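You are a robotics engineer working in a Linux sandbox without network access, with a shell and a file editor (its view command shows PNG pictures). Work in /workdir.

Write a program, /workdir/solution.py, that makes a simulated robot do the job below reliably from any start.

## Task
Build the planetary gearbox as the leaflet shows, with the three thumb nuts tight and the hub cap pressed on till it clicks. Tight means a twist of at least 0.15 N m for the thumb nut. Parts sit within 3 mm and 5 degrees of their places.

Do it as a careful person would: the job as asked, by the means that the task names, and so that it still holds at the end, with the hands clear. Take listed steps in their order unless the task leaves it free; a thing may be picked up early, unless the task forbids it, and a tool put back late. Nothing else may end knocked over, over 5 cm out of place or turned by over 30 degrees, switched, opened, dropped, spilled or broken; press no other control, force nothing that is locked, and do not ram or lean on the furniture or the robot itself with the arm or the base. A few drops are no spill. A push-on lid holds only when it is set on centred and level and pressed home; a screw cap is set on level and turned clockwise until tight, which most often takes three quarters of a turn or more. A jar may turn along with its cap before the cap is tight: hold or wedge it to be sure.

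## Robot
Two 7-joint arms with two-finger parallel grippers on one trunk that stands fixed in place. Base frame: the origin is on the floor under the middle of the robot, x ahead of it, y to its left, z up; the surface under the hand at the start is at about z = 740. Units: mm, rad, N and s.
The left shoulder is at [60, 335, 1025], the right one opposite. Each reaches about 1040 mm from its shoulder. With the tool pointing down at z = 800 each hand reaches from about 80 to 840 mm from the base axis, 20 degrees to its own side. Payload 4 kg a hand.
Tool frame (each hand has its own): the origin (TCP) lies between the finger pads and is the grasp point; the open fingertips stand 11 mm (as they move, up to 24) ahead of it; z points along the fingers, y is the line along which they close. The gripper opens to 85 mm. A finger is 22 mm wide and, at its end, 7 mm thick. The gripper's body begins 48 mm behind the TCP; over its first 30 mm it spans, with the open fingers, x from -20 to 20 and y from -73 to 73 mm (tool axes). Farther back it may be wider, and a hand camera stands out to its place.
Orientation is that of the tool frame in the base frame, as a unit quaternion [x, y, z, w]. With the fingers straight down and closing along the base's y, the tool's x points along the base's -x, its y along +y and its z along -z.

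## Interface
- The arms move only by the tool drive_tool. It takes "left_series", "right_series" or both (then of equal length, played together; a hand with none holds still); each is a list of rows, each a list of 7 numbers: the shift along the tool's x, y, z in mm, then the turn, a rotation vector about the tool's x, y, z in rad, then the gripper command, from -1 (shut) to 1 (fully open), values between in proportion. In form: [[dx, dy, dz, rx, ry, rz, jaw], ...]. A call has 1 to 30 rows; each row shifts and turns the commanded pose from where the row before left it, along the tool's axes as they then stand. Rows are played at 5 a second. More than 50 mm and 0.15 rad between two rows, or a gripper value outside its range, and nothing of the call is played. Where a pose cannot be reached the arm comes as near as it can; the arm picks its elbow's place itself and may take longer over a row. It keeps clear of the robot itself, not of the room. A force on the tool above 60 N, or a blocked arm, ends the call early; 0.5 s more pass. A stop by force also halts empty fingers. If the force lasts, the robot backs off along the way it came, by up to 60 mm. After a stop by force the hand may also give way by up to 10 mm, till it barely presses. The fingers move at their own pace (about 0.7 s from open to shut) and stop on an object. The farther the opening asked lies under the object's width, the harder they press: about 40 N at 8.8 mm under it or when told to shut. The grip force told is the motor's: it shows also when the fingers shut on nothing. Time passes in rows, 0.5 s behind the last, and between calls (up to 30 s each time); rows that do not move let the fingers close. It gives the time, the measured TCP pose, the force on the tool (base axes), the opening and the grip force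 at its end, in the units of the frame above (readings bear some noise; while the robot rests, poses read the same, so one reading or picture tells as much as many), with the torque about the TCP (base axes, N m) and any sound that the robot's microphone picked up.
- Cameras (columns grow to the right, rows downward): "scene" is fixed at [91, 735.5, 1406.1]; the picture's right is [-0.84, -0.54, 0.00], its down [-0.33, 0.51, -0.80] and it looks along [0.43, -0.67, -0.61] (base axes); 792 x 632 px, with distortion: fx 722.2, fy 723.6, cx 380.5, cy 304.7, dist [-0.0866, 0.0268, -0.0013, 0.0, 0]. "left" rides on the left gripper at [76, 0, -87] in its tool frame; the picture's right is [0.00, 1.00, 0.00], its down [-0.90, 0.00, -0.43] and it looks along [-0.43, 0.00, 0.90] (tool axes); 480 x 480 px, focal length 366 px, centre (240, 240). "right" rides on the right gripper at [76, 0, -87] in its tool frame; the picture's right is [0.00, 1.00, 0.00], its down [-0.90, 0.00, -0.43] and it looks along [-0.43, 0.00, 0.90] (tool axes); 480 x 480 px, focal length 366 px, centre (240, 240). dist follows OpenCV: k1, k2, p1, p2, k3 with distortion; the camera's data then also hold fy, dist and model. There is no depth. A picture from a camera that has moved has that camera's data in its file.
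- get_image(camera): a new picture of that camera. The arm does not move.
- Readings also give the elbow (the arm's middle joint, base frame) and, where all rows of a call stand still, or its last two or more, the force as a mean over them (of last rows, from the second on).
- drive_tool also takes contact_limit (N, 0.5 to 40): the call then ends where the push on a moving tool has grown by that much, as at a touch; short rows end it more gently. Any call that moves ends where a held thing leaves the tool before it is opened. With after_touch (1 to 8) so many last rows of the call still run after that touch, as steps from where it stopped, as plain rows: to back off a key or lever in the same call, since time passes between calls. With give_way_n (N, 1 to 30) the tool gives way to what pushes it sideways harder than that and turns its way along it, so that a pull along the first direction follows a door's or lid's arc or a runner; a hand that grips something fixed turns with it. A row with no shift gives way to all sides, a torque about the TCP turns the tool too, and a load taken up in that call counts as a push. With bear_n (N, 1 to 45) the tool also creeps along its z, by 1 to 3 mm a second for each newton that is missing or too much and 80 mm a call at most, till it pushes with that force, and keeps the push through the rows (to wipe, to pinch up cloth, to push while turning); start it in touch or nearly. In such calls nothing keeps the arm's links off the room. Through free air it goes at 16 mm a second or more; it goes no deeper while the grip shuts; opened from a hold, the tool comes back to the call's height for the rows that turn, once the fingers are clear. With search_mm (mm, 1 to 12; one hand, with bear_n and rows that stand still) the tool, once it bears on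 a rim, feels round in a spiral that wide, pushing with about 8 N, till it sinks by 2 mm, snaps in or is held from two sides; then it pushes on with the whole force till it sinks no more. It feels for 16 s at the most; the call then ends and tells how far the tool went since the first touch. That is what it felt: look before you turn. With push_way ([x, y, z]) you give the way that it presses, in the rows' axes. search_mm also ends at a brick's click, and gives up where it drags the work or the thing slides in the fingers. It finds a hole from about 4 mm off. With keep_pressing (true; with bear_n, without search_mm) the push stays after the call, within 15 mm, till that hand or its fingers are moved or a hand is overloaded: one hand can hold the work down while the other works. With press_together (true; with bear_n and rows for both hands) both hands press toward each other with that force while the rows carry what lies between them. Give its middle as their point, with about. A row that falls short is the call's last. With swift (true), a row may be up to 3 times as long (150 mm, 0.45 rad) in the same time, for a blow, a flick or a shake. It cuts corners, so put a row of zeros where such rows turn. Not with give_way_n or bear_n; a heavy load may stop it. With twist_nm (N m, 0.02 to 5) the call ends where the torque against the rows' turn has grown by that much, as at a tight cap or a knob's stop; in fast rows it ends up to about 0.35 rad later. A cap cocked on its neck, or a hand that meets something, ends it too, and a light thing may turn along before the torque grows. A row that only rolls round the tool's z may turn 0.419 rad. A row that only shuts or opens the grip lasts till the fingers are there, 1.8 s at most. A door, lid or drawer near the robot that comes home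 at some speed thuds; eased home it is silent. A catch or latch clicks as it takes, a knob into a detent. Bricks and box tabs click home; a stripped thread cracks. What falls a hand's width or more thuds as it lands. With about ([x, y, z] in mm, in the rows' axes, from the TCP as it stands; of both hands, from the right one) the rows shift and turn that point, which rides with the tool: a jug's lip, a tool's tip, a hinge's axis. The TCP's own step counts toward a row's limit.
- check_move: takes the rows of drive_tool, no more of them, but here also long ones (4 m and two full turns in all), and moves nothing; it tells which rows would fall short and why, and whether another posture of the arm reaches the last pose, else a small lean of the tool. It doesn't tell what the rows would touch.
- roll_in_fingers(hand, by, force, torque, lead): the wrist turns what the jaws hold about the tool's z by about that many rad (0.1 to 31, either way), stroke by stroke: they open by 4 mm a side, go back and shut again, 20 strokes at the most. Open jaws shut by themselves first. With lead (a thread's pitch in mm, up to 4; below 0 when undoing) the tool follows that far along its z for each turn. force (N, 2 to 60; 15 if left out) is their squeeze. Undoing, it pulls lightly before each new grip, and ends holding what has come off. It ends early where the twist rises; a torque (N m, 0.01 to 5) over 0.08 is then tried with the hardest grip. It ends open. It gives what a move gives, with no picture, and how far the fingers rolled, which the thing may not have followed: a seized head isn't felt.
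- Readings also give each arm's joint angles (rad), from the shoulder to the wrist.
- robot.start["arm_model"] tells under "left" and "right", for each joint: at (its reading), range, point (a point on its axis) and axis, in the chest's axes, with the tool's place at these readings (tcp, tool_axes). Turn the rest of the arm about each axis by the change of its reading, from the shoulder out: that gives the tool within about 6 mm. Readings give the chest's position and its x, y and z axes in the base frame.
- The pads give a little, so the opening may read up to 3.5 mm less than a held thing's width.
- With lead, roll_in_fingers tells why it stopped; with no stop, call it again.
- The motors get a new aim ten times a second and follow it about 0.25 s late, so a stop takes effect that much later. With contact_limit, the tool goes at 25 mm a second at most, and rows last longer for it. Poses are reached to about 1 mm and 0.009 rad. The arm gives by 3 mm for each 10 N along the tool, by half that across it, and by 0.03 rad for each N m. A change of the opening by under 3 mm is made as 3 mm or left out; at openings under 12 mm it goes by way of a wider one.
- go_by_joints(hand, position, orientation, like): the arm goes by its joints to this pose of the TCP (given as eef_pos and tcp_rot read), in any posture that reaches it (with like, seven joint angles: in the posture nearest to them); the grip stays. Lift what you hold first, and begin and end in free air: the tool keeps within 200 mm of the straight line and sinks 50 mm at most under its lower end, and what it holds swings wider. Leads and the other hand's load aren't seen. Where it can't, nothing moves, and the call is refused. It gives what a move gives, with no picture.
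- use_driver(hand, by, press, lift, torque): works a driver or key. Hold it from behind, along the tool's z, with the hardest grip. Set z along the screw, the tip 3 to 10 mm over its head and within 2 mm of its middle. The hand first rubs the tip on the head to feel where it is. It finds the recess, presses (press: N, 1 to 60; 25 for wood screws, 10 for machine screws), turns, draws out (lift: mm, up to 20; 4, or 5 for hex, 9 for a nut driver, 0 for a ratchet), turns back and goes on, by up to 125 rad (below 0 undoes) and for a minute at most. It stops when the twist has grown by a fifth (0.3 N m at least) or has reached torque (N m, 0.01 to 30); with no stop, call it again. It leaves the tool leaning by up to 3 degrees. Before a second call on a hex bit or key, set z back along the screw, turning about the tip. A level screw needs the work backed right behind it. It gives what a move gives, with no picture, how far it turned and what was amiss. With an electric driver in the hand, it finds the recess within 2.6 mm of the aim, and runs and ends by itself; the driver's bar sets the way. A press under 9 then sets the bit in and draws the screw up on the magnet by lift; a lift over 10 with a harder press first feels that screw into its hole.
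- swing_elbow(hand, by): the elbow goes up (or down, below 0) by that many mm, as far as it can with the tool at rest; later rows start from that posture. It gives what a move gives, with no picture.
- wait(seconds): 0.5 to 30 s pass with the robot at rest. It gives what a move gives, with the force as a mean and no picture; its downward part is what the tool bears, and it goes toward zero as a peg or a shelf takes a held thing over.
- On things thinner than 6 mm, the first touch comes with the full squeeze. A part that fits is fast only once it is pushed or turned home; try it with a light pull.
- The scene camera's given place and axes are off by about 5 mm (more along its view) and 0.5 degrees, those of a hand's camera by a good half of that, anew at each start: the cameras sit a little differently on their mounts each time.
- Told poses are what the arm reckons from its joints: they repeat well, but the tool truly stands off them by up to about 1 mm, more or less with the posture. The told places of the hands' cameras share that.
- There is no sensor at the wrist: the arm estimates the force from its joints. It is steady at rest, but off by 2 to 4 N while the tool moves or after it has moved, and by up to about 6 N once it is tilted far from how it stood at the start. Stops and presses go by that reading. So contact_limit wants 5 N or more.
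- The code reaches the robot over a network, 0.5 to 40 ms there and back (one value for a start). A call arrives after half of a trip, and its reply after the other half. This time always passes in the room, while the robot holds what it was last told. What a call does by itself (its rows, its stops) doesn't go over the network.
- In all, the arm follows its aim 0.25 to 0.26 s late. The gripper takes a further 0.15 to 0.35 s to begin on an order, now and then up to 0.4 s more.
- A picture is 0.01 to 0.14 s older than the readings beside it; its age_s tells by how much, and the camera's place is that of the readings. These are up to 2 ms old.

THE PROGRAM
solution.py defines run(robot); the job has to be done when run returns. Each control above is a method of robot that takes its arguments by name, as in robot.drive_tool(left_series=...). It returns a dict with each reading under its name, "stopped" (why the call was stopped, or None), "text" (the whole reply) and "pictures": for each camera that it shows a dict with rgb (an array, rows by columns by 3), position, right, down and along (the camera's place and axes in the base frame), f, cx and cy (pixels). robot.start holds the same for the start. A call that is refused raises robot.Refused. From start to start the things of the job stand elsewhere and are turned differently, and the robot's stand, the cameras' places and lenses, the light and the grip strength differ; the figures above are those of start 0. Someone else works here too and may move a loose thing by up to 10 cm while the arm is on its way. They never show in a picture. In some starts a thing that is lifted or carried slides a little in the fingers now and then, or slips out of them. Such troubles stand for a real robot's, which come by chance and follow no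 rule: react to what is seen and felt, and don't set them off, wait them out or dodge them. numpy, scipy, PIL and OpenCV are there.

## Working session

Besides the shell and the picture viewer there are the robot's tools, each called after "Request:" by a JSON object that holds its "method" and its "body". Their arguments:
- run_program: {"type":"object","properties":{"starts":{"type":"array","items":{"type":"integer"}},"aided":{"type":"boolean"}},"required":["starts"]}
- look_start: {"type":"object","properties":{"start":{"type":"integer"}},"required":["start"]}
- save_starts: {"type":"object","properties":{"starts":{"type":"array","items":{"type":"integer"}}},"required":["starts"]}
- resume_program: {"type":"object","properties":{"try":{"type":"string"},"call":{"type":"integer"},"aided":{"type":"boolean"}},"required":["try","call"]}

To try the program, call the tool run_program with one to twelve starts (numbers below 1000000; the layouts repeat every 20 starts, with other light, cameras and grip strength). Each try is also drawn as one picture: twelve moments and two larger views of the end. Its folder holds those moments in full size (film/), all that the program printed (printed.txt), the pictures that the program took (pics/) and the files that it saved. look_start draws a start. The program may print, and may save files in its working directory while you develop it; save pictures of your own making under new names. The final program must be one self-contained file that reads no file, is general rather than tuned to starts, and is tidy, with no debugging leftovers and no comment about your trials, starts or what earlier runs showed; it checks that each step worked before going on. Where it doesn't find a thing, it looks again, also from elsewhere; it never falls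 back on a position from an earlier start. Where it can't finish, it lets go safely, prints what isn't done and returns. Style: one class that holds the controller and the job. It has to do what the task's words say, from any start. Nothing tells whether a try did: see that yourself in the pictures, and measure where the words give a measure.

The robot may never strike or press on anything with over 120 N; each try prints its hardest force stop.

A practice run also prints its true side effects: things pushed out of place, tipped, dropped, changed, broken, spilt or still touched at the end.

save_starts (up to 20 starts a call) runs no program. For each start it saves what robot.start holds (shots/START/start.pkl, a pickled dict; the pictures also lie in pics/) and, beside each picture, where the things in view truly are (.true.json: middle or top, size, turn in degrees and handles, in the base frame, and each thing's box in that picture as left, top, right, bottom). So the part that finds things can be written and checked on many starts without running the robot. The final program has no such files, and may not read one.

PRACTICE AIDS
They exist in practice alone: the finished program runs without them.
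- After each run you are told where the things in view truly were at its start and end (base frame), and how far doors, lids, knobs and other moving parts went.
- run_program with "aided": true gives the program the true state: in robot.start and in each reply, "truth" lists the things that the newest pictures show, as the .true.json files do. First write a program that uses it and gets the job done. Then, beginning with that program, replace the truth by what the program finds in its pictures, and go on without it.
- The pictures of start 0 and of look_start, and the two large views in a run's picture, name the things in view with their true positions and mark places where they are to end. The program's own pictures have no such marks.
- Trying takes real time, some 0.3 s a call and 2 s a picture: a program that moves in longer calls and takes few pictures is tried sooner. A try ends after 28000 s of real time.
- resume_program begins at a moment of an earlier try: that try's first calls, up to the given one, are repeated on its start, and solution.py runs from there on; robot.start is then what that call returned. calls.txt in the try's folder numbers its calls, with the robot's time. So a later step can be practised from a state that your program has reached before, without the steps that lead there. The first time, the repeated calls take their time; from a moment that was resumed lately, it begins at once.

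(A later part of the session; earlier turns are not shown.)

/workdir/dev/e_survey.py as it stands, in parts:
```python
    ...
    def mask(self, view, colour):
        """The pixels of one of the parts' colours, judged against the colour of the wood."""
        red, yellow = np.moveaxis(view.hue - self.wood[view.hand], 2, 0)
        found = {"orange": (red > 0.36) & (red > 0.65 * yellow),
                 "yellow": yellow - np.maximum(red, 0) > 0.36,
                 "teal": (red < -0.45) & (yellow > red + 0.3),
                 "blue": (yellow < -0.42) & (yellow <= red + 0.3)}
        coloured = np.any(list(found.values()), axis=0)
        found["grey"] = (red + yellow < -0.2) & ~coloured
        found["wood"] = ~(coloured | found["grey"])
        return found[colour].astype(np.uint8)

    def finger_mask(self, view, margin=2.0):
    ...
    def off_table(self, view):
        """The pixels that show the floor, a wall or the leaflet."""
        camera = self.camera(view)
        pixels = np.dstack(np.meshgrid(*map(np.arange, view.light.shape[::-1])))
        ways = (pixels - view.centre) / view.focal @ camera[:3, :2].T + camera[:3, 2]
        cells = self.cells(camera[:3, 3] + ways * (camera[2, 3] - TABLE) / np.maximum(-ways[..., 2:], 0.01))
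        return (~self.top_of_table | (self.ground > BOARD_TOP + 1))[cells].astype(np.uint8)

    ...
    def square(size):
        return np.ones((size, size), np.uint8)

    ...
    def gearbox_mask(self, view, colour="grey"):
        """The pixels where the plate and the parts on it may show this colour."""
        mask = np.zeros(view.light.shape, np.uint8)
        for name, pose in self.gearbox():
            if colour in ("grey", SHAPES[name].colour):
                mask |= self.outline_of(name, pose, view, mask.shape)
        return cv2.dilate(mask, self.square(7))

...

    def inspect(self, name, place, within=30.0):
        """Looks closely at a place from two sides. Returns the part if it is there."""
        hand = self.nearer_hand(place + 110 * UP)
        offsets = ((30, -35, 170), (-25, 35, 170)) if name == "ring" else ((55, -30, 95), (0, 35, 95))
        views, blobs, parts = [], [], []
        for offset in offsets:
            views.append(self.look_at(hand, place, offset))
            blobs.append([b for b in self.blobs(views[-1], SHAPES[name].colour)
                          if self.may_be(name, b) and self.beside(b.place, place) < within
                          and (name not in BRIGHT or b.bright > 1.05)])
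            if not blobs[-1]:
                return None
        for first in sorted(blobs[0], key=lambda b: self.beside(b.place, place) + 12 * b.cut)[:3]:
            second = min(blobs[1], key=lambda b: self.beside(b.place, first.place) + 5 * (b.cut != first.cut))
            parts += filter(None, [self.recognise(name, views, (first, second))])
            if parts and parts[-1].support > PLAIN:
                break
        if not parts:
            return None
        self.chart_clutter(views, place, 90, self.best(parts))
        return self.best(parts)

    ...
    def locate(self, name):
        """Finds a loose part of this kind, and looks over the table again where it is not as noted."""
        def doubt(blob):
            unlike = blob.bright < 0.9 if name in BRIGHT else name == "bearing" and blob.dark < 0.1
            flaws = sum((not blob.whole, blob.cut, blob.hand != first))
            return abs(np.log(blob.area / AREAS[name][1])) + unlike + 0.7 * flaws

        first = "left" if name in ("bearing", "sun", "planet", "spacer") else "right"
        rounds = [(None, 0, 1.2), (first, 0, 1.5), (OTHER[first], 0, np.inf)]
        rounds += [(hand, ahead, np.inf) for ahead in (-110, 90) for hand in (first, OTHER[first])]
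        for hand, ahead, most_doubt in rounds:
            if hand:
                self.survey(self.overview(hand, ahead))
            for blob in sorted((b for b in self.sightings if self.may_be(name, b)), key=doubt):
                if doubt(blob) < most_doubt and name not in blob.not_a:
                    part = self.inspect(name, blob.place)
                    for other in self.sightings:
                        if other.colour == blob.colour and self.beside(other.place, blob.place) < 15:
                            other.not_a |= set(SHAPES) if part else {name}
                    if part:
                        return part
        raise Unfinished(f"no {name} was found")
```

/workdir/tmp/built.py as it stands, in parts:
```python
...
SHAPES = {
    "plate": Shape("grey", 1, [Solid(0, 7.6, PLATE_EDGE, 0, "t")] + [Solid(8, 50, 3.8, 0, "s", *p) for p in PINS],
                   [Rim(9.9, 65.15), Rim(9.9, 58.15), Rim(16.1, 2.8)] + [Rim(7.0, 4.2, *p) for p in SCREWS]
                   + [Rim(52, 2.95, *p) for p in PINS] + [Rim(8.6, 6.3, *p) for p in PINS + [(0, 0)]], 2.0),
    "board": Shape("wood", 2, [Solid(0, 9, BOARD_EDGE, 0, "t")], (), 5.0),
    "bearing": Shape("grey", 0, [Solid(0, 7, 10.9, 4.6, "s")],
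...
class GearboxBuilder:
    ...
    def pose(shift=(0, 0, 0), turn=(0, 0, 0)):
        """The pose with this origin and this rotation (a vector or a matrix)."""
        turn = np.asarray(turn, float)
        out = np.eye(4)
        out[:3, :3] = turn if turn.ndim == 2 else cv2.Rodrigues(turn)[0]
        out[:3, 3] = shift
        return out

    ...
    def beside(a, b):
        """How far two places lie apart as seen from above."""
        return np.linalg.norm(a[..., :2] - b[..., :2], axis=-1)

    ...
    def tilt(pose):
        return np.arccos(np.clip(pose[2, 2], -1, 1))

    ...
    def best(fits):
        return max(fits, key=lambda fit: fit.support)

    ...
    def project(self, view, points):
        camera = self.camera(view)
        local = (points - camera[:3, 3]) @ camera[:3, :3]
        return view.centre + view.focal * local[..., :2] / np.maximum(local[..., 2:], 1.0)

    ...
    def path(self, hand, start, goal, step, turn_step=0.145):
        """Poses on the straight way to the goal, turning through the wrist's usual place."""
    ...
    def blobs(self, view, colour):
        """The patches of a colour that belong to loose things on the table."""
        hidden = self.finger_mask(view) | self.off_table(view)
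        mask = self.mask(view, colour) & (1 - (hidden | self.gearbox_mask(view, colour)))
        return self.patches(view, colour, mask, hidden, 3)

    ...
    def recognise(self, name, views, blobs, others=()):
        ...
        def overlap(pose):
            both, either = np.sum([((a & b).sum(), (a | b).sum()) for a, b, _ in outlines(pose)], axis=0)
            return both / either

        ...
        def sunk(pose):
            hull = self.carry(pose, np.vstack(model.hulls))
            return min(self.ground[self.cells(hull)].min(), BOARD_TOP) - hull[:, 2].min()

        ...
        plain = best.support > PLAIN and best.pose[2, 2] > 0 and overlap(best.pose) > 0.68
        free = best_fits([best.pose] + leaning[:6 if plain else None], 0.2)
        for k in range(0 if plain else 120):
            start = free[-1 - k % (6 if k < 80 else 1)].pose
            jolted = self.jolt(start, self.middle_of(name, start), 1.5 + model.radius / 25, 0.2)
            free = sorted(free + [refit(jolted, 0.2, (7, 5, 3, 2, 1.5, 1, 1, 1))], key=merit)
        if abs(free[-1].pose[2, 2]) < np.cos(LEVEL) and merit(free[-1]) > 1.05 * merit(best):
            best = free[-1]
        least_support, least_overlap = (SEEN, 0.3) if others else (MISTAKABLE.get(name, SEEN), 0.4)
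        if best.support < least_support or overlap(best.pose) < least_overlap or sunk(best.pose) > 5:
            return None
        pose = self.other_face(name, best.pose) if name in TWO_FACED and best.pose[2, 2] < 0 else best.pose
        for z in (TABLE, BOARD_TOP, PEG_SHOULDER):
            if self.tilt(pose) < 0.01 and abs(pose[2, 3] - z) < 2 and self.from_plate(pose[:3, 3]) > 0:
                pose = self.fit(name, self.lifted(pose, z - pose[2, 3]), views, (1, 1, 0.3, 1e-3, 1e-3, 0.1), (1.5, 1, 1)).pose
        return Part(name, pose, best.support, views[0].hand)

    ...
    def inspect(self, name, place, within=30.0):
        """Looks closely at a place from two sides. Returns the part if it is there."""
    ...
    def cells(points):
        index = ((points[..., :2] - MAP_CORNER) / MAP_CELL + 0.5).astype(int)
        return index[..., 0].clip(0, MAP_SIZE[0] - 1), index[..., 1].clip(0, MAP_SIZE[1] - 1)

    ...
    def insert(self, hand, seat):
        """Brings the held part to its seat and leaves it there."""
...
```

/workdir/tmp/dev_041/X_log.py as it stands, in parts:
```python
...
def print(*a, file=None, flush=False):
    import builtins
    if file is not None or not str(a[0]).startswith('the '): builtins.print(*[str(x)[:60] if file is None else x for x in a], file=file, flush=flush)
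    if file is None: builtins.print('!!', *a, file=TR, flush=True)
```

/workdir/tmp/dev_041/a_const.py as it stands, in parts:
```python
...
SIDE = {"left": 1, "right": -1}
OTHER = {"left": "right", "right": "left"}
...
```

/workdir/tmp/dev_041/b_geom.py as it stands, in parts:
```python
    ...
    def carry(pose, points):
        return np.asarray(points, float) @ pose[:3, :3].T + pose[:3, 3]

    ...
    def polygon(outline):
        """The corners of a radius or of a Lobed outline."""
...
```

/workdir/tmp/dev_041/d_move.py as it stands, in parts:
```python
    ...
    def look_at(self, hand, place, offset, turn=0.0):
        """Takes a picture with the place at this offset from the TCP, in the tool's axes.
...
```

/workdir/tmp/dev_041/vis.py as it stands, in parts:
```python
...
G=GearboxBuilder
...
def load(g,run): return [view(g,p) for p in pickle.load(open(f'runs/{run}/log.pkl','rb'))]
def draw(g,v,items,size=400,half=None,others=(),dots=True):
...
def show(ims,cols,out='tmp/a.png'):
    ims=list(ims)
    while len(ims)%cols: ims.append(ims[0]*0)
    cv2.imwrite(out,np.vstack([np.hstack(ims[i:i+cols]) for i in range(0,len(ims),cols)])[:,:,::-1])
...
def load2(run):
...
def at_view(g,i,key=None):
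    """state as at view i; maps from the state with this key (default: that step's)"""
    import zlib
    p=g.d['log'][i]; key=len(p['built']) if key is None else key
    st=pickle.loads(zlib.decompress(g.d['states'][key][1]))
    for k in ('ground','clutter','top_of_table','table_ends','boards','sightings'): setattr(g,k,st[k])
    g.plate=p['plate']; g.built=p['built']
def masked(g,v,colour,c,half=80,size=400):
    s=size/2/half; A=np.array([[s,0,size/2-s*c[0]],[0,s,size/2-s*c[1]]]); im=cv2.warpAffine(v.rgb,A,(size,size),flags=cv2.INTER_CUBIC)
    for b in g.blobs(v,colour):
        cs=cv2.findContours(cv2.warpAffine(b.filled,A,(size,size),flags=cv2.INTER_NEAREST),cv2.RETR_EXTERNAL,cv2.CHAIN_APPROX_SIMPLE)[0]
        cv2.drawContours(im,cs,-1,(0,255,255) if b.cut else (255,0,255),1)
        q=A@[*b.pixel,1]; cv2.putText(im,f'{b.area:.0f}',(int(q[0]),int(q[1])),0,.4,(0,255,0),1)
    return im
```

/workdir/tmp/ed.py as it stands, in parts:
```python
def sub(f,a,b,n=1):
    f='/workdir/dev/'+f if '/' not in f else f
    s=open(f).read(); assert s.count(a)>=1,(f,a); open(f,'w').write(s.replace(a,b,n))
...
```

View /workdir/runs/043_start81/film.png

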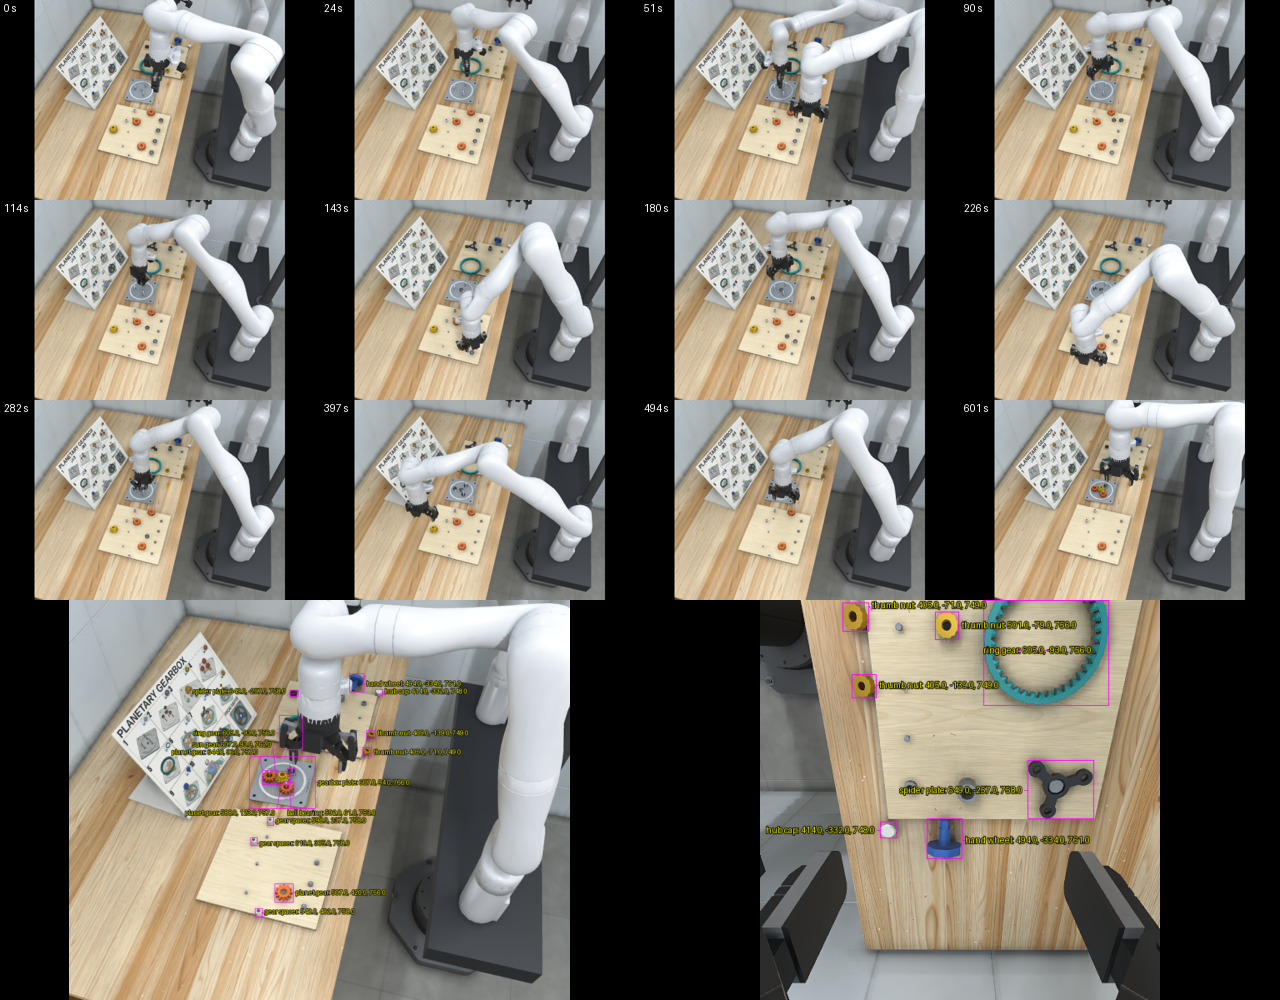

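View /workdir/runs/043_start67/film.png

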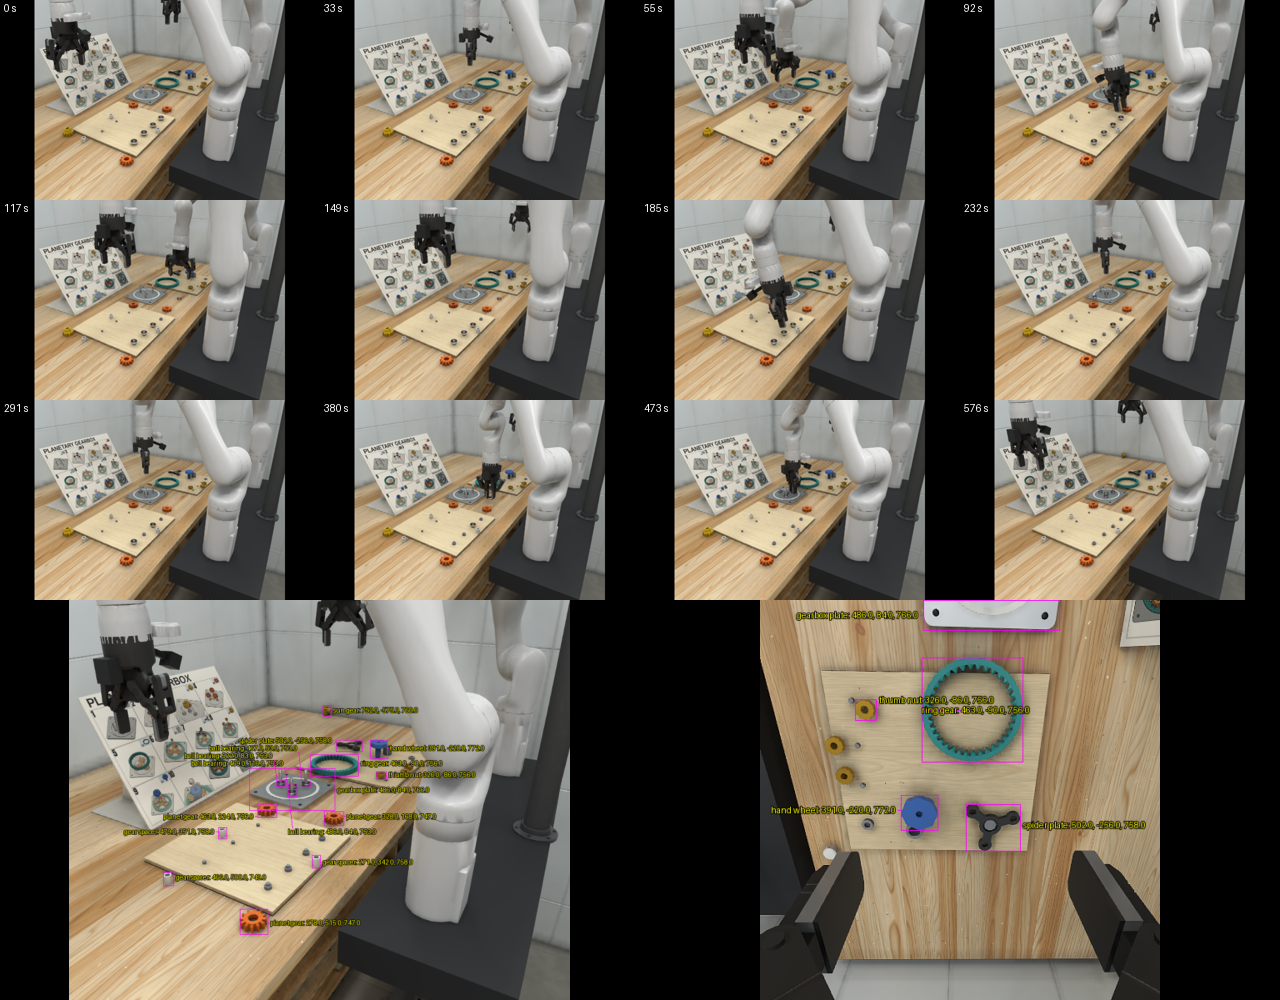

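```bash
cd /workdir; cat dev/vis.py; cat tmp/t57.py; python3 tmp/sv.py 480 2 043_start81:131 043_start81:132 043_start81:141 043_start81:142; grep -n -E "^==|inspect|DROP|!!|pick" runs/043_start81/trace.txt | cut -c1-150
```

```text
import sys,pickle,numpy as np,cv2,glob
np.set_printoptions(suppress=True,linewidth=200,precision=2)
import os; os.chdir('/workdir')
src=''.join(open(f).read() for f in ['dev/a_head.py','dev/a_const.py']+sorted(glob.glob('dev/[b-y]_*.py')))
open('tmp/built.py','w').write(src); sys.path.insert(0,'/workdir/tmp')
from built import *
import built
G=GearboxBuilder
def blank():
    g=G.__new__(G); g.models={n:G.model(s) for n,s in SHAPES.items()}
    g.nominal=G.pose(CAMERA_PLACE,Rotation.from_matrix(CAMERA_AXES).as_matrix()); g.mount={h:g.nominal.copy() for h in ('left','right')}; g.wood={}; g.random=np.random.default_rng(0); g.nominal_mount=g.nominal; g.built=[]; g.plate=None; g.held=None; g.boards=[]; g.ground=np.full(MAP_SIZE,TABLE,np.float32); g.clutter=g.ground.copy(); g.table_ends=dict.fromkeys(SIDE,np.inf); g.top_of_table=np.ones(MAP_SIZE,bool)
    return g
def view(g,p):
    R=Rotation.from_matrix(np.array([p['right'],p['down'],p['along']]).T).as_matrix()@g.nominal[:3,:3].T
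    v=g.make_view(p['hand'],p,G.pose(p['tcp'][0],R),p['width']); v.rgb=p['rgb']; v.tag=p['tag']; return v
def load(g,run): return [view(g,p) for p in pickle.load(open(f'runs/{run}/log.pkl','rb'))]
def draw(g,v,items,size=400,half=None,others=(),dots=True):
    n,P=items[0]; m=g.models[n]; c=g.project(v,g.carry(P,m.middle))
    if half is None:
        half=np.abs(g.project(v,g.carry(P,np.vstack(m.hulls)))-c).max()*1.25
    s=size/2/half; A=np.array([[s,0,size/2-s*c[0]],[0,s,size/2-s*c[1]]])
    im=cv2.warpAffine(v.rgb,A,(size,size),flags=cv2.INTER_CUBIC)
    for n,P in items if dots else []:
        pts,w=g.visible_edges(g.models[n],P,v,others)
        for q in g.project(v,g.carry(P,pts)):
            q=A@[q[0],q[1],1]; cv2.circle(im,(int(round(q[0]*8)),int(round(q[1]*8))),6,(255,0,255),-1,cv2.LINE_AA,3)
    return im
def label(im,t):
    cv2.putText(im,t,(2,12),0,.42,(0,0,0),3); cv2.putText(im,t,(2,12),0,.42,(255,255,255),1); return im
def show(ims,cols,out='tmp/a.png'):
    ims=list(ims)
    while len(ims)%cols: ims.append(ims[0]*0)
    cv2.imwrite(out,np.vstack([np.hstack(ims[i:i+cols]) for i in range(0,len(ims),cols)])[:,:,::-1])
def refine(g,name,data,slack=(3,3,3,.05,.05,.1),fix=(),iters=4,reach=1.2):
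    """data: list of (views,pose). prints dr,dz per rim (joint least squares)."""
    m=g.models[name]; sh=m.shape
    rims=[Rim(z,o,s.x,s.y) for s in sh.solids for o in (s.outer,) for z,k in ((s.foot,'f'),(s.top,'t')) if o and k in s.edges]+list(sh.rims)
    keys=[]; ids=[]
    for r in rims:
        k=(round(r.z,2),round(float(np.linalg.norm(g.polygon(r.outline),axis=1).max()),2))
        if k not in keys: keys.append(k)
        ids+=[keys.index(k)]*len(g.along_outline(r.outline,sh.gap)[0])
    ids=np.array(ids); K=len(keys); base=m.points.copy(); nrm=np.c_[m.ways[:,1],-m.ways[:,0],0*m.ways[:,0]]; x=np.zeros(2*K)
    vis=[]
    for views,P in data:
        vv=[]
        for v in views:
            pts,_=g.visible_edges(m,P,v,()); S=set(map(tuple,pts)); vv.append(np.array([tuple(p) in S for p in base]))
        vis.append(vv)
    poses=[P for _,P in data]
    for it in range(iters):
        H=np.eye(2*K)/1.0**2; b=-x/1.0**2; sup=np.zeros(K); cnt=np.zeros(K); sol=[]
        for k,c in fix: H[2*k+c,2*k+c]+=1e6
        pts=base+nrm*x[2*ids,None]+np.outer(x[2*ids+1],UP)
        for (views,_),P,vv in zip(data,poses,vis):
            A=[];B=[];e=[];w=[]
            for v,s in zip(views,vv):
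                if not s.any(): continue
                W=g.carry(P,pts[s]); cam=g.camera(v); px,ac,miss,wt=g.match_edges(v,W,m.ways[s]@P[:3,:3].T,reach)
                pull=np.c_[ac,-((px-v.centre)*ac).sum(1)/v.focal]@cam[:3,:3].T*(v.focal/((W-cam[:3,3])@cam[:3,2]))[:,None]
                A.append(np.c_[pull,np.cross(W-P[:3,3],pull)]); Bi=np.zeros((len(W),2*K)); i=np.arange(len(W))
                Bi[i,2*ids[s]]=(pull*(nrm[s]@P[:3,:3].T)).sum(1); Bi[i,2*ids[s]+1]=pull@P[:3,2]; B.append(Bi); e.append(miss); w.append(wt)
                np.add.at(sup,ids[s],wt); np.add.at(cnt,ids[s],1)
            A,B,e,w=np.vstack(A),np.vstack(B),np.concatenate(e),np.concatenate(w)
            Hi=np.linalg.inv(A.T*w@A+np.diag(1/np.square(slack))); AB=A.T*w@B
            H+=B.T*w@B-AB.T@Hi@AB; b+=B.T*w@e-AB.T@Hi@(A.T*w@e); sol.append((Hi,A.T*w@e,AB))
        dx=np.linalg.solve(H,b); x+=dx
        for i,(Hi,ae,AB) in enumerate(sol):
            c=Hi@(ae-AB@dx); o=poses[i][:3,3]; poses[i]=g.pose(o+c[:3],c[3:])@g.pose(-o)@poses[i]
    print(name)
    for k,key in enumerate(keys): print(f'  {k}: z {key[0]} -> {key[0]+x[2*k+1]:.2f}   r {key[1]} -> {key[1]+x[2*k]:.2f}   support {sup[k]/max(cnt[k],1):.2f} n {int(cnt[k])}')
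    return poses
def load2(run):
    d=pickle.load(open(f'runs/{run}/log.pkl','rb')); g=blank(); g.mount=d['mount']; g.wood=d['wood']; g.plate=d['plate']; g.boards=d['boards']; g.built=[]; g.d=d
    class Lazy:
        tags=[p['tag'] for p in d['log']]
        def __len__(s): return len(d['log'])
        def __getitem__(s,i):
            if isinstance(i,slice): return [s[k] for k in range(*i.indices(len(s)))]
            p=dict(d['log'][i]); p['rgb']=cv2.imdecode(p['rgb'],1); v=g.make_view(p['hand'],p,p['tool'],p['width']); v.rgb=p['rgb']; v.tag=p['tag']; v.t=p['t']; return v
    return g,Lazy()
def at_view(g,i,key=None):
    """state as at view i; maps from the state with this key (default: that step's)"""
    import zlib
    p=g.d['log'][i]; key=len(p['built']) if key is None else key
    st=pickle.loads(zlib.decompress(g.d['states'][key][1]))
    for k in ('ground','clutter','top_of_table','table_ends','boards','sightings'): setattr(g,k,st[k])
    g.plate=p['plate']; g.built=p['built']
def masked(g,v,colour,c,half=80,size=400):
    s=size/2/half; A=np.array([[s,0,size/2-s*c[0]],[0,s,size/2-s*c[1]]]); im=cv2.warpAffine(v.rgb,A,(size,size),flags=cv2.INTER_CUBIC)
    for b in g.blobs(v,colour):
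        cs=cv2.findContours(cv2.warpAffine(b.filled,A,(size,size),flags=cv2.INTER_NEAREST),cv2.RETR_EXTERNAL,cv2.CHAIN_APPROX_SIMPLE)[0]
        cv2.drawContours(im,cs,-1,(0,255,255) if b.cut else (255,0,255),1)
        q=A@[*b.pixel,1]; cv2.putText(im,f'{b.area:.0f}',(int(q[0]),int(q[1])),0,.4,(0,255,0),1)
    return im
import sys; sys.path.insert(0,'/workdir/dev')
from vis import *
import re,glob,time
# replay inspections (two-view ones) with the present code; print those that differ
runs=sorted(sum((glob.glob('runs/'+p) for p in sys.argv[1:]),[])); n=0
for run in runs:
    run=run[5:]; g,V=load2(run); name=None; log=g.d['log']; seen=set()
    g.chart_clutter=lambda *a:None; g.nearer_hand=lambda p:'left'
    for line in open(f'runs/{run}/trace.txt'):
        if line.strip() in SHAPES: name=line.strip()
        m=re.match(r'  inspect v(\d+) \[(.*?)\] (None|\[(.*?)\] tilt (\d+) s(.*))',line)
        if not m: continue
        i=int(m[1]); place=np.array(m[2].split(),float); two=i-1 not in seen and log[i-1]['tag'][2]=='inspect'; seen.add(i)
        if not two or (m[3]!='None' and int(m[5])<3 and float(m[6])>.52): continue
        at_view(g,i); it=iter([V[i-1],V[i]]); g.look_at=lambda *a:next(it)
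        p=g.inspect(name,place,30 if m[3]=='None' else 70); n+=1
        old=None if m[3]=='None' else np.array(m[4].split(),float)
        if (p is None)!=(old is None) or p and (np.linalg.norm(p.pose[:3,3]-old)>2.5 or abs(np.degrees(g.tilt(p.pose))-int(m[5]))>6):
            print(run,i,name,'old',m[3],'new',p and f'{p.pose[:3,3]} tilt {np.degrees(g.tilt(p.pose)):.0f} s{p.support:.2f}',flush=True)
print(n)
5:== 0 call 47 t59 real 138
7:  inspect v22 [454. 321. 756.] [455.23 320.67 754.96] tilt 0 s0.76
9:  pick v23 True w 22.1 grip 39.6
10:  DROP bearing 75 [476.25 287.61 803.93] [-201.11 -118.85   63.96]
11:!! the bearing is not in the fingers
14:  inspect v27 [518. 225. 749.] [491.37 265.72 749.03] tilt 0 s0.73
16:  pick v28 False w 35.3 grip 0.1
19:  inspect v32 [491. 266. 753.] [454.12 260.16 754.57] tilt 0 s0.68
21:  pick v33 True w 22.1 grip 39.3
28:== 1 call 108 t129 real 315
30:  inspect v41 [454. 441. 756.] [453.28 440.94 754.9 ] tilt 0 s0.73
32:  pick v42 True w 21.6 grip 39.4
33:  DROP bearing 75 [482.97 388.22 804.61] [-300.84 -105.53   65.37]
34:!! the bearing is not in the fingers
37:  inspect v46 [519. 322. 749.] [511.53 316.32 749.69] tilt 8 s0.70
39:  pick v47 True w 22.1 grip 40.0
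42:  inspect v51 [430. 100. 744.] [430.52  98.86 740.13] tilt 0 s0.80
44:  pick v52 True w 22.1 grip 39.8
49:== 2 call 169 t205 real 491
51:  inspect v59 [454. 260. 756.] None
52:  inspect v61 [623. 305. 756.] None
53:  inspect v63 [550. 484. 756.] None
54:  inspect v65 [603. 239. 756.] None
55:  inspect v67 [455. 382. 756.] [453.14 380.38 754.63] tilt 0 s0.68
57:  pick v68 True w 22.1 grip 39.1
58:  DROP bearing 12 [560.71 167.68 803.75] [-76.09 -42.16  63.98]
59:!! the bearing is not in the fingers
63:  pick v72 True w 21.6 grip 39.8
72:== 3 call 243 t297 real 718
74:  inspect v81 [ 451. -263.  756.] None
75:  inspect v82 [ 525. -265.  756.] None
77:  inspect v88 [499. 361. 756.] [498.57 361.92 749.19] tilt 0 s0.76
79:  pick v89 True w 22.1 grip 39.6
80:  DROP bearing 75 [504.25 347.99 803.49] [-259.36  -87.05   64.22]
81:!! the bearing is not in the fingers
84:  inspect v93 [526. 275. 749.] [508.46 330.52 749.03] tilt 0 s0.69
86:  pick v94 True w 22.1 grip 40.0
91:== 4 call 302 t370 real 891
93:  inspect v101 [667. 367. 756.] [665.41 368.77 749.26] tilt 0 s0.49
95:  pick v102 True w 19.9 grip 39.3
100:== 5 call 327 t418 real 1003
102:  inspect v109 [507. 420. 756.] None
103:  inspect v111 [570. 297. 756.] [569.49 299.1  749.09] tilt 0 s0.50
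105:  pick v112 True w 39.9 grip 39.7
114:== 6 call 367 t475 real 1142
116:  inspect v120 [515. 225. 756.] [514.25 226.73 748.81] tilt 0 s0.54
118:  pick v121 True w 39.7 grip 39.7
123:== 7 call 391 t512 real 1235
126:  inspect v132 [507. 420. 756.] None
129:  inspect v142 [508. 419. 756.] None
132:  inspect v152 [507. 420. 756.] None
134:!! no planet was found
135:!! Not done: a planet is not fitted; a ring is not fitted; a spacer is not fitted; a spacer is not fitted; a spacer is not fitted; a spider is not
136:== end call 467 t601 real 1422
```

View /workdir/tmp/a.png

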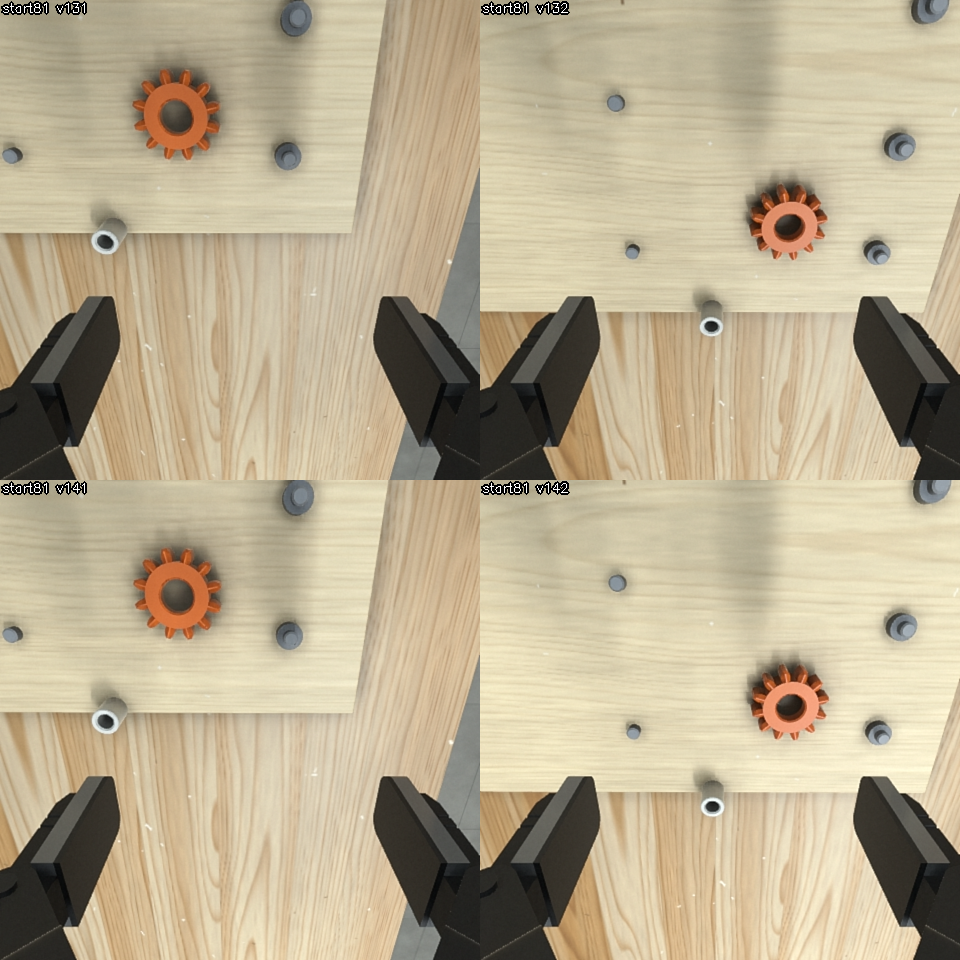

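```bash
cd /workdir; cat > tmp/t70.py <<'E'
import sys; sys.path.insert(0,'/workdir/dev')
from vis import *
import re
src=open('tmp/built.py').read().replace("        least_support, least_overlap =","        print('   rec',name,best.pose[:3,3],'tilt',np.degrees(self.tilt(best.pose)).round(),'s',round(best.support,2),'ov',round(overlap(best.pose),2),'sunk',round(sunk(best.pose),1),'plain',plain,'n',best.count); self.last=best\n        least_support, least_overlap =")
ns={}; exec(src,ns); G.recognise=ns['GearboxBuilder'].recognise
run,name=sys.argv[1:3]; g,V=load2(run); ims=[]
g.chart_clutter=lambda *a:None; g.nearer_hand=lambda p:'left'
place=np.array(sys.argv[3].split(','),float)
for i in map(int,sys.argv[4:]):
    at_view(g,i); it=iter([V[i-1],V[i]]); g.look_at=lambda *a:next(it); g.last=None
    for v in (V[i-1],V[i]):
        print(i,[(b.place.round(),round(b.area),b.cut,b.whole) for b in g.blobs(v,SHAPES[name].colour) if g.beside(b.place,place)<40], 'ground',g.ground[g.cells(place)])
        ims.append(masked(g,v,SHAPES[name].colour,g.project(v,place),60,320))
    p=g.inspect(name,place); print(p and p.support)
    ims+= [draw(g,v,[(name,g.last.pose)],320) for v in (V[i-1],V[i])] if g.last else [ims[0]*0]*2
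show(ims,4,'tmp/b.png')
E
python3 tmp/t70.py 043_start81 planet 507,420,756 109 132
```

```text
109 [(array([508., 420., 756.]), 1058, False, True)] ground 749.0
109 [(array([503., 441., 756.]), 9, False, True), (array([512., 440., 756.]), 13, False, True), (array([494., 436., 756.]), 11, False, True), (array([489., 428., 756.]), 13, False, True), (array([505., 426., 756.]), 102, False, True), (array([511., 414., 756.]), 364, False, True), (array([522., 423., 756.]), 140, True, True), (array([499., 409., 756.]), 146, True, True)] ground 749.0
None
132 [(array([508., 420., 756.]), 1059, False, True)] ground 749.0
132 [(array([503., 441., 756.]), 10, False, True), (array([512., 440., 756.]), 12, False, True), (array([494., 436., 756.]), 10, False, True), (array([490., 428., 756.]), 14, False, True), (array([504., 427., 756.]), 98, False, True), (array([511., 414., 756.]), 362, False, True), (array([522., 423., 756.]), 130, True, True), (array([500., 409., 756.]), 155, True, True)] ground 749.0
None
```

```bash
cd /workdir; cat > tmp/t71.py <<'E'
import sys; sys.path.insert(0,'/workdir/dev')
from vis import *
import re,glob
# for every successful level inspection: share of the part's outline covered by its mask, and hue of the uncovered/ top
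out=[]
for run in sorted(sum((glob.glob('runs/'+p) for p in sys.argv[1:]),[])):
    run=run[5:]; g,V=load2(run); name=None; log=g.d['log']
    for line in open(f'runs/{run}/trace.txt'):
        if line.strip() in SHAPES: name=line.strip()
        m=re.match(r'  inspect v(\d+) \[(.*?)\] \[(.*?)\] tilt (\d+) s(.*)',line)
        if not m or int(m[4])>2 or name in('ring','spider'): continue
        i=int(m[1]); P=g.pose(np.array(m[3].split(),float))
        z,r0,r1={'planet':(13.9,9,13.5),'sun':(13.9,11.5,13.5),'nut':(14.1,6.2,10.5),'wheel':(46.8,7,21),'cap':(15.2,0.1,8),'spacer':(18,5.3,6.2),'bearing':(7,5.5,10)}[name]
        pts=np.vstack([np.c_[g.polygon(r),np.full(72,z)] for r in np.linspace(r0,r1,3)])
        for k in (i-1,i):
            v=V[k]; c,r=g.project(v,g.carry(P,pts)).round().astype(int).clip(0,479).T
            h=(v.hue-g.wood[v.hand])[r,c]
            out.append((name,g.mask(v,SHAPES[name].colour)[r,c].mean(),*np.median(h,0),np.median(v.light[r,c]),run,k))
pickle.dump(out,open('tmp/hues.pkl','wb'))
for n in SHAPES:
    o=sorted([x for x in out if x[0]==n],key=lambda x:x[1])
    if o:
        a=np.array([x[1:5] for x in o]); print(n,len(o),'red',np.percentile(a[:,1],[0,2,50,98,100]),'yellow',np.percentile(a[:,2],[0,2,50,98,100]))
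        for x in o[:4]: print('    ',np.array(x[1:5]),x[5:])
E
time python3 tmp/t71.py '03[3467]*' '04*'; python3 - <<'E'
import sys; sys.path.insert(0,'/workdir/dev')
from vis import *
g,V=load2('043_start81'); P=g.pose((507,420,749)); pts=np.vstack([np.c_[g.polygon(r),np.full(72,13.9)] for r in (9.5,11,13)])
for k in (131,132):
    v=V[k]; c,r=g.project(v,g.carry(P,pts)).round().astype(int).T
    print(np.percentile((v.hue-g.wood['left'])[r,c],[5,50,95],axis=0).T, g.wood['left'], np.median(v.rgb[r,c],0))
E
```

```text
[[0.49 0.51 0.52]
 [0.35 0.4  0.43]] [0.08 0.17] [192. 104.  56.]
[[0.31 0.34 0.44]
 [0.05 0.09 0.21]] [0.08 0.17] [225. 147. 112.]Traceback (most recent call last):
  File "/workdir/tmp/t71.py", line 7, in <module>
    run=run[5:]; g,V=load2(run); name=None; log=g.d['log']
                     ~~~~~^^^^^
  File "/workdir/dev/vis.py", line 74, in load2
    d=pickle.load(open(f'runs/{run}/log.pkl','rb')); g=blank(); g.mount=d['mount']; g.wood=d['wood']; g.plate=d['plate']; g.boards=d['boards']; g.built=[]; g.d=d
                  ~~~~^^^^^^^^^^^^^^^^^^^^^^^^^^^^
FileNotFoundError: [Errno 2] No such file or directory: 'runs/040_start41/log.pkl'

real	0m28.593s
user	0m22.149s
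sys	0m3.155s
```

```bash
cd /workdir; time python3 tmp/t71.py '03[3467]*' '04[123]*'
```

```text
bearing 536 red [-0.18 -0.15 -0.13 -0.09 -0.08] yellow [-0.26 -0.25 -0.21 -0.16 -0.14]
     [  0.83  -0.13  -0.23 113.29] ('043_start97', 38)
     [  0.93  -0.11  -0.18 144.95] ('043_start81', 32)
     [  0.94  -0.12  -0.23 110.49] ('037_start41', 22)
     [  0.95  -0.13  -0.23 114.08] ('037_start27', 27)
sun 134 red [0.03 0.03 0.06 0.08 0.1 ] yellow [0.38 0.42 0.65 0.96 0.99]
     [ 0.46  0.04  0.38 83.71] ('043_start97', 75)
     [  0.61   0.04   0.42 116.63] ('036_start18', 54)
     [  0.62   0.03   0.41 130.19] ('037_start40', 80)
     [  0.66   0.03   0.41 114.7 ] ('033_start6', 71)
planet 358 red [0.32 0.35 0.48 0.55 0.56] yellow [0.04 0.1  0.3  0.46 0.48]
     [  0.     0.32   0.04 138.32] ('037_start40', 134)
     [  0.03   0.34   0.08 138.55] ('037_start47', 105)
     [  0.05   0.33   0.06 142.96] ('043_start93', 149)
     [  0.17   0.33   0.12 172.42] ('036_start21', 84)
spacer 390 red [-0.15 -0.14 -0.13 -0.11 -0.06] yellow [-0.21 -0.2  -0.18 -0.16 -0.08]
     [  0.25  -0.06  -0.08 154.14] ('043_start88', 108)
     [  0.97  -0.1   -0.17 224.43] ('041_start71', 104)
     [  0.98  -0.12  -0.17 196.12] ('036_start33', 131)
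     [  0.99  -0.11  -0.17 199.15] ('034_start50', 135)
nut 364 red [-0.15 -0.    0.1   0.13  0.13] yellow [0.36 0.55 0.79 0.84 0.86]
     [  0.51  -0.15   0.36 217.2 ] ('036_start21', 204)
     [  0.71  -0.04   0.45 177.99] ('037_start41', 250)
     [  0.78  -0.15   0.52 210.09] ('036_start21', 139)
     [  0.8   -0.03   0.47 182.58] ('037_start41', 297)
wheel 114 red [-0.62 -0.61 -0.57 -0.38 -0.35] yellow [-0.75 -0.74 -0.72 -0.59 -0.56]
     [ 0.88 -0.42 -0.64 89.09] ('042_start87', 244)
     [ 1.   -0.57 -0.72 89.01] ('033_start0', 238)
     [ 1.   -0.59 -0.73 94.63] ('033_start0', 239)
     [  1.    -0.56  -0.7  128.14] ('033_start25', 228)
cap 124 red [-0.15 -0.15 -0.14 -0.13 -0.12] yellow [-0.21 -0.21 -0.19 -0.18 -0.18]
     [  1.    -0.13  -0.19 183.63] ('033_start0', 251)
     [  1.    -0.14  -0.19 158.12] ('033_start0', 252)
     [  1.    -0.14  -0.19 234.4 ] ('033_start25', 236)
     [  1.    -0.14  -0.19 228.35] ('033_start25', 237)
real	0m41.077s
user	0m35.313s
sys	0m2.165s
```

```bash
cd /workdir; cat > tmp/t72.py <<'E'
import sys; sys.path.insert(0,'/workdir/dev')
from vis import *
import re,glob
E=np.arange(-0.5,1.3,0.01); H={k:np.zeros((len(E)-1,)*2) for k in ('wood','planet','sun','nut')}; per=[]
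for run in sorted(sum((glob.glob('runs/'+p) for p in sys.argv[1:]),[])):
    run=run[5:]; g,V=load2(run); name=None; log=g.d['log']; W=0
    for line in open(f'runs/{run}/trace.txt'):
        if line.strip() in SHAPES: name=line.strip()
        m=re.match(r'  inspect v(\d+) \[(.*?)\] \[(.*?)\] tilt (\d+) s(.*)',line)
        if not m or int(m[4])>2 or name not in H: continue
        i=int(m[1]); P=g.pose(np.array(m[3].split(),float)); at_view(g,i)
        z,r0,r1={'planet':(13.9,9,13.5),'sun':(13.9,11.5,13.5),'nut':(14.1,6.2,10.5)}[name]
        pts=np.vstack([np.c_[g.polygon(r),np.full(72,z)] for r in np.linspace(r0,r1,3)])
        for k in (i-1,i):
            v=V[k]; c,r=g.project(v,g.carry(P,pts)).round().astype(int).clip(0,479).T
            h=v.hue-g.wood[v.hand]
            H[name]+=np.histogram2d(*h[r,c].T,[E,E])[0]
            col=sum(g.mask(v,c) for c in ('orange','yellow','teal','blue'))>0
            col=cv2.morphologyEx(col.astype(np.uint8),cv2.MORPH_OPEN,g.square(4))
            ex=cv2.dilate(col|g.finger_mask(v,4)|g.off_table(v)|g.gearbox_mask(v),g.square(31))==0
            w=np.histogram2d(*h[ex].T,[E,E])[0]; H['wood']+=w; W=W+w
    per.append((run,W))
pickle.dump((H,per),open('tmp/H.pkl','wb'))
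E
python3 tmp/t72.py '03[3467]*' '04[123]*'; cat > tmp/t73.py <<'E'
import pickle,numpy as np,cv2
H,per=pickle.load(open('tmp/H.pkl','rb')); E=np.arange(-0.5,1.3,0.01)
f=lambda h,m:(np.log1p(h)/np.log1p(m)*255).clip(0,255)
im=np.dstack([f(H['wood'],1e5),f(H['sun']+H['nut'],300),f(H['planet'],300)]).astype(np.uint8)
im=cv2.resize(im,None,fx=5,fy=5,interpolation=cv2.INTER_NEAREST)
P=lambda r,y:(int((y+.5)*500),int((r+.5)*500))
for a in np.arange(-.4,1.3,.2):
    cv2.line(im,P(a,-.5),P(a,1.3),(60,60,60)); cv2.line(im,P(-.5,a),P(1.3,a),(60,60,60)); cv2.putText(im,f'r{a:.1f}',P(a,-.5),0,.4,(255,255,255)); cv2.putText(im,f'y{a:.1f}',P(-.46,a),0,.4,(255,255,255))
for pts in ([(.36,-.5),(.36,.554),(.845,1.3)],[(-.5,.36),(0,.36),(.94,1.3)]):
    cv2.polylines(im,[np.array([P(*p) for p in pts])],False,(255,255,255))
cv2.imwrite('tmp/a.png',im[:650])
E
python3 tmp/t73.py
```

```text
(no output)
```

View /workdir/tmp/a.png

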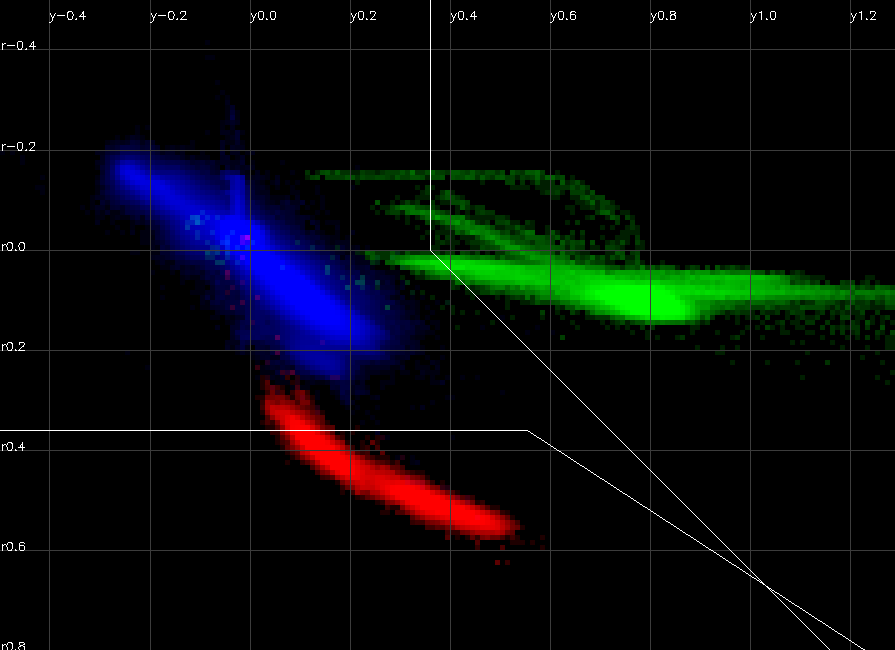

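```bash
cd /workdir; python3 - <<'E'
import pickle,numpy as np
H,per=pickle.load(open('tmp/H.pkl','rb')); E=np.arange(-0.5,1.3,0.01); c=(E[1:]+E[:-1])/2; red,yellow=np.meshgrid(c,c,indexing='ij')
def rep(n,m,keys):
    print(n,'wood ppm %.1f worst run %.1f'%(1e6*H['wood'][m].sum()/H['wood'].sum(),max(1e6*w[m].sum()/w.sum() for r,w in per if np.ndim(w))),*['%s %.4f'%(k,H[k][m].sum()/H[k].sum()) for k in keys])
rep('old',(red>.36)&(red>.65*yellow),['planet'])
for a in (.2,.22,.24,.26): rep(a,(red>np.clip(a+.5*yellow,a,.36))&(red>.65*yellow),['planet'])
for a in (.36,.3,.27,.24,.2): rep(a,yellow-np.maximum(red,0)>a,['sun','nut'])
E
```

```text
old wood ppm 0.2 worst run 7.7 planet 0.9343
0.2 wood ppm 1.3 worst run 24.9 planet 0.9993
0.22 wood ppm 0.5 worst run 8.2 planet 0.9991
0.24 wood ppm 0.3 worst run 7.7 planet 0.9987
0.26 wood ppm 0.2 worst run 7.7 planet 0.9974
0.36 wood ppm 0.0 worst run 1.8 sun 0.9404 nut 0.9955
0.3 wood ppm 0.0 worst run 2.3 sun 0.9895 nut 0.9980
0.27 wood ppm 0.1 worst run 2.8 sun 0.9959 nut 0.9985
0.24 wood ppm 0.2 worst run 2.8 sun 0.9972 nut 0.9988
0.2 wood ppm 1.4 worst run 18.0 sun 0.9979 nut 0.9991
```

```bash
cd /workdir; PYTHONPATH=tmp python3 - <<'E'
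from ed import *
sub('dev/e_survey.py', '''        found = {"orange": (red > 0.36) & (red > 0.65 * yellow),
                 "yellow": yellow - np.maximum(red, 0) > 0.36,''', '''        found = {"orange": (red > np.clip(0.23 + 0.5 * yellow, 0.23, 0.36)) & (red > 0.65 * yellow),
                 "yellow": yellow - np.maximum(red, 0) > 0.26,''')
sub('dev/e_survey.py', '''    def inspect(self, name, place, within=30.0):
        """Looks closely at a place from two sides. Returns the part if it is there."""''', '''    def inspect(self, name, place, within, turn=0.0):
        """Looks closely at a place from two sides, with the wrist so far turned. Returns the part if it is there."""''')
sub('dev/e_survey.py', "views.append(self.look_at(hand, place, offset))", "views.append(self.look_at(hand, place, offset, SIDE[hand] * turn))")
sub('dev/e_survey.py', '''        rounds = [(None, 0, 1.2), (first, 0, 1.5), (OTHER[first], 0, np.inf)]
        rounds += [(hand, ahead, np.inf) for ahead in (-110, 90) for hand in (first, OTHER[first])]
        for hand, ahead, most_doubt in rounds:''', '''        rounds = [(None, 0, 0, 1.2), (first, 0, 0, 1.5), (OTHER[first], 0, 0, np.inf)]
        rounds += [(hand, *way, np.inf) for way in ((-110, 0.7), (90, 1.4)) for hand in (first, OTHER[first])]
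        for hand, ahead, turn, most_doubt in rounds:''')
sub('dev/e_survey.py', "part = self.inspect(name, blob.place)", "part = self.inspect(name, blob.place, 30, turn)")
E
sed -i 's/p=g.inspect(name,place); print/p=g.inspect(name,place,30); print/' tmp/t70.py; python3 tmp/t70.py 043_start81 planet 507,420,756 109 132 142 152
cat > tmp/t74.py <<'E'
import sys; sys.path.insert(0,'/workdir/dev')
from vis import *
import re,glob,time
# replay all inspections of yellow/orange parts
runs=sorted(sum((glob.glob('runs/'+p) for p in sys.argv[1:]),[])); n=0
for run in runs:
    run=run[5:]; g,V=load2(run); name=None; log=g.d['log']; seen=set()
    g.chart_clutter=lambda *a:None; g.nearer_hand=lambda p:'left'
    for line in open(f'runs/{run}/trace.txt'):
        if line.strip() in SHAPES: name=line.strip()
        m=re.match(r'  inspect v(\d+) \[(.*?)\] (None|\[(.*?)\] tilt (\d+) s(.*))',line)
        if not m: continue
        i=int(m[1]); place=np.array(m[2].split(),float); two=i-1 not in seen and log[i-1]['tag'][2]=='inspect'; seen.add(i)
        if not two or name not in('sun','planet','nut'): continue
        at_view(g,i); it=iter([V[i-1],V[i]]); g.look_at=lambda *a:next(it)
        p=g.inspect(name,place,30 if m[3]=='None' else 70); n+=1
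        old=None if m[3]=='None' else np.array(m[4].split(),float)
        if (p is None)!=(old is None) or p and (np.linalg.norm(p.pose[:3,3]-old)>1.5 or abs(np.degrees(g.tilt(p.pose))-int(m[5]))>4):
            print(run,i,name,'old',m[3],'new',p and f'{p.pose[:3,3]} tilt {np.degrees(g.tilt(p.pose)):.0f} s{p.support:.2f}',flush=True)
print(n)
E
(OMP_NUM_THREADS=1 timeout 560 python3 tmp/t74.py '041*' > tmp/o1.txt 2>&1 &) ; sleep 3; OMP_NUM_THREADS=1 timeout 540 python3 tmp/t74.py '043*'; cat tmp/o1.txt
```

```text
109 [(array([508., 420., 756.]), 1084, False, True)] ground 749.0
109 [(array([507., 421., 756.]), 1086, False, True)] ground 749.0
   rec planet [507.26 420.85 748.82] tilt 0.0 s 0.54 ov 0.77 sunk 0.2 plain True n 857
0.5409920518283432
132 [(array([508., 420., 756.]), 1087, False, True)] ground 749.0
132 [(array([507., 421., 756.]), 1083, False, True)] ground 749.0
   rec planet [507.37 421.05 749.14] tilt 0.0 s 0.53 ov 0.77 sunk -0.1 plain True n 859
0.5264443245431375
142 [(array([508., 420., 756.]), 1088, False, True)] ground 749.0
142 [(array([507., 421., 756.]), 1086, False, True)] ground 749.0
   rec planet [507.19 420.68 749.58] tilt 0.0 s 0.53 ov 0.77 sunk -0.6 plain True n 859
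0.5339500107948767
152 [(array([507., 420., 756.]), 1081, False, True)] ground 749.0
152 [(array([507., 421., 756.]), 1087, False, True)] ground 749.0
   rec planet [507.13 421.03 748.67] tilt 0.0 s 0.49 ov 0.77 sunk 0.3 plain False n 859
0.4923871502285368
043_start81 109 planet old None new [507.27 420.84 748.91] tilt 0 s0.54
043_start81 132 planet old None new [507.37 421.07 749.06] tilt 0 s0.53
043_start81 142 planet old None new [507.19 420.74 749.28] tilt 0 s0.53
043_start81 152 planet old None new [507.15 421.   748.86] tilt 0 s0.49
95
```

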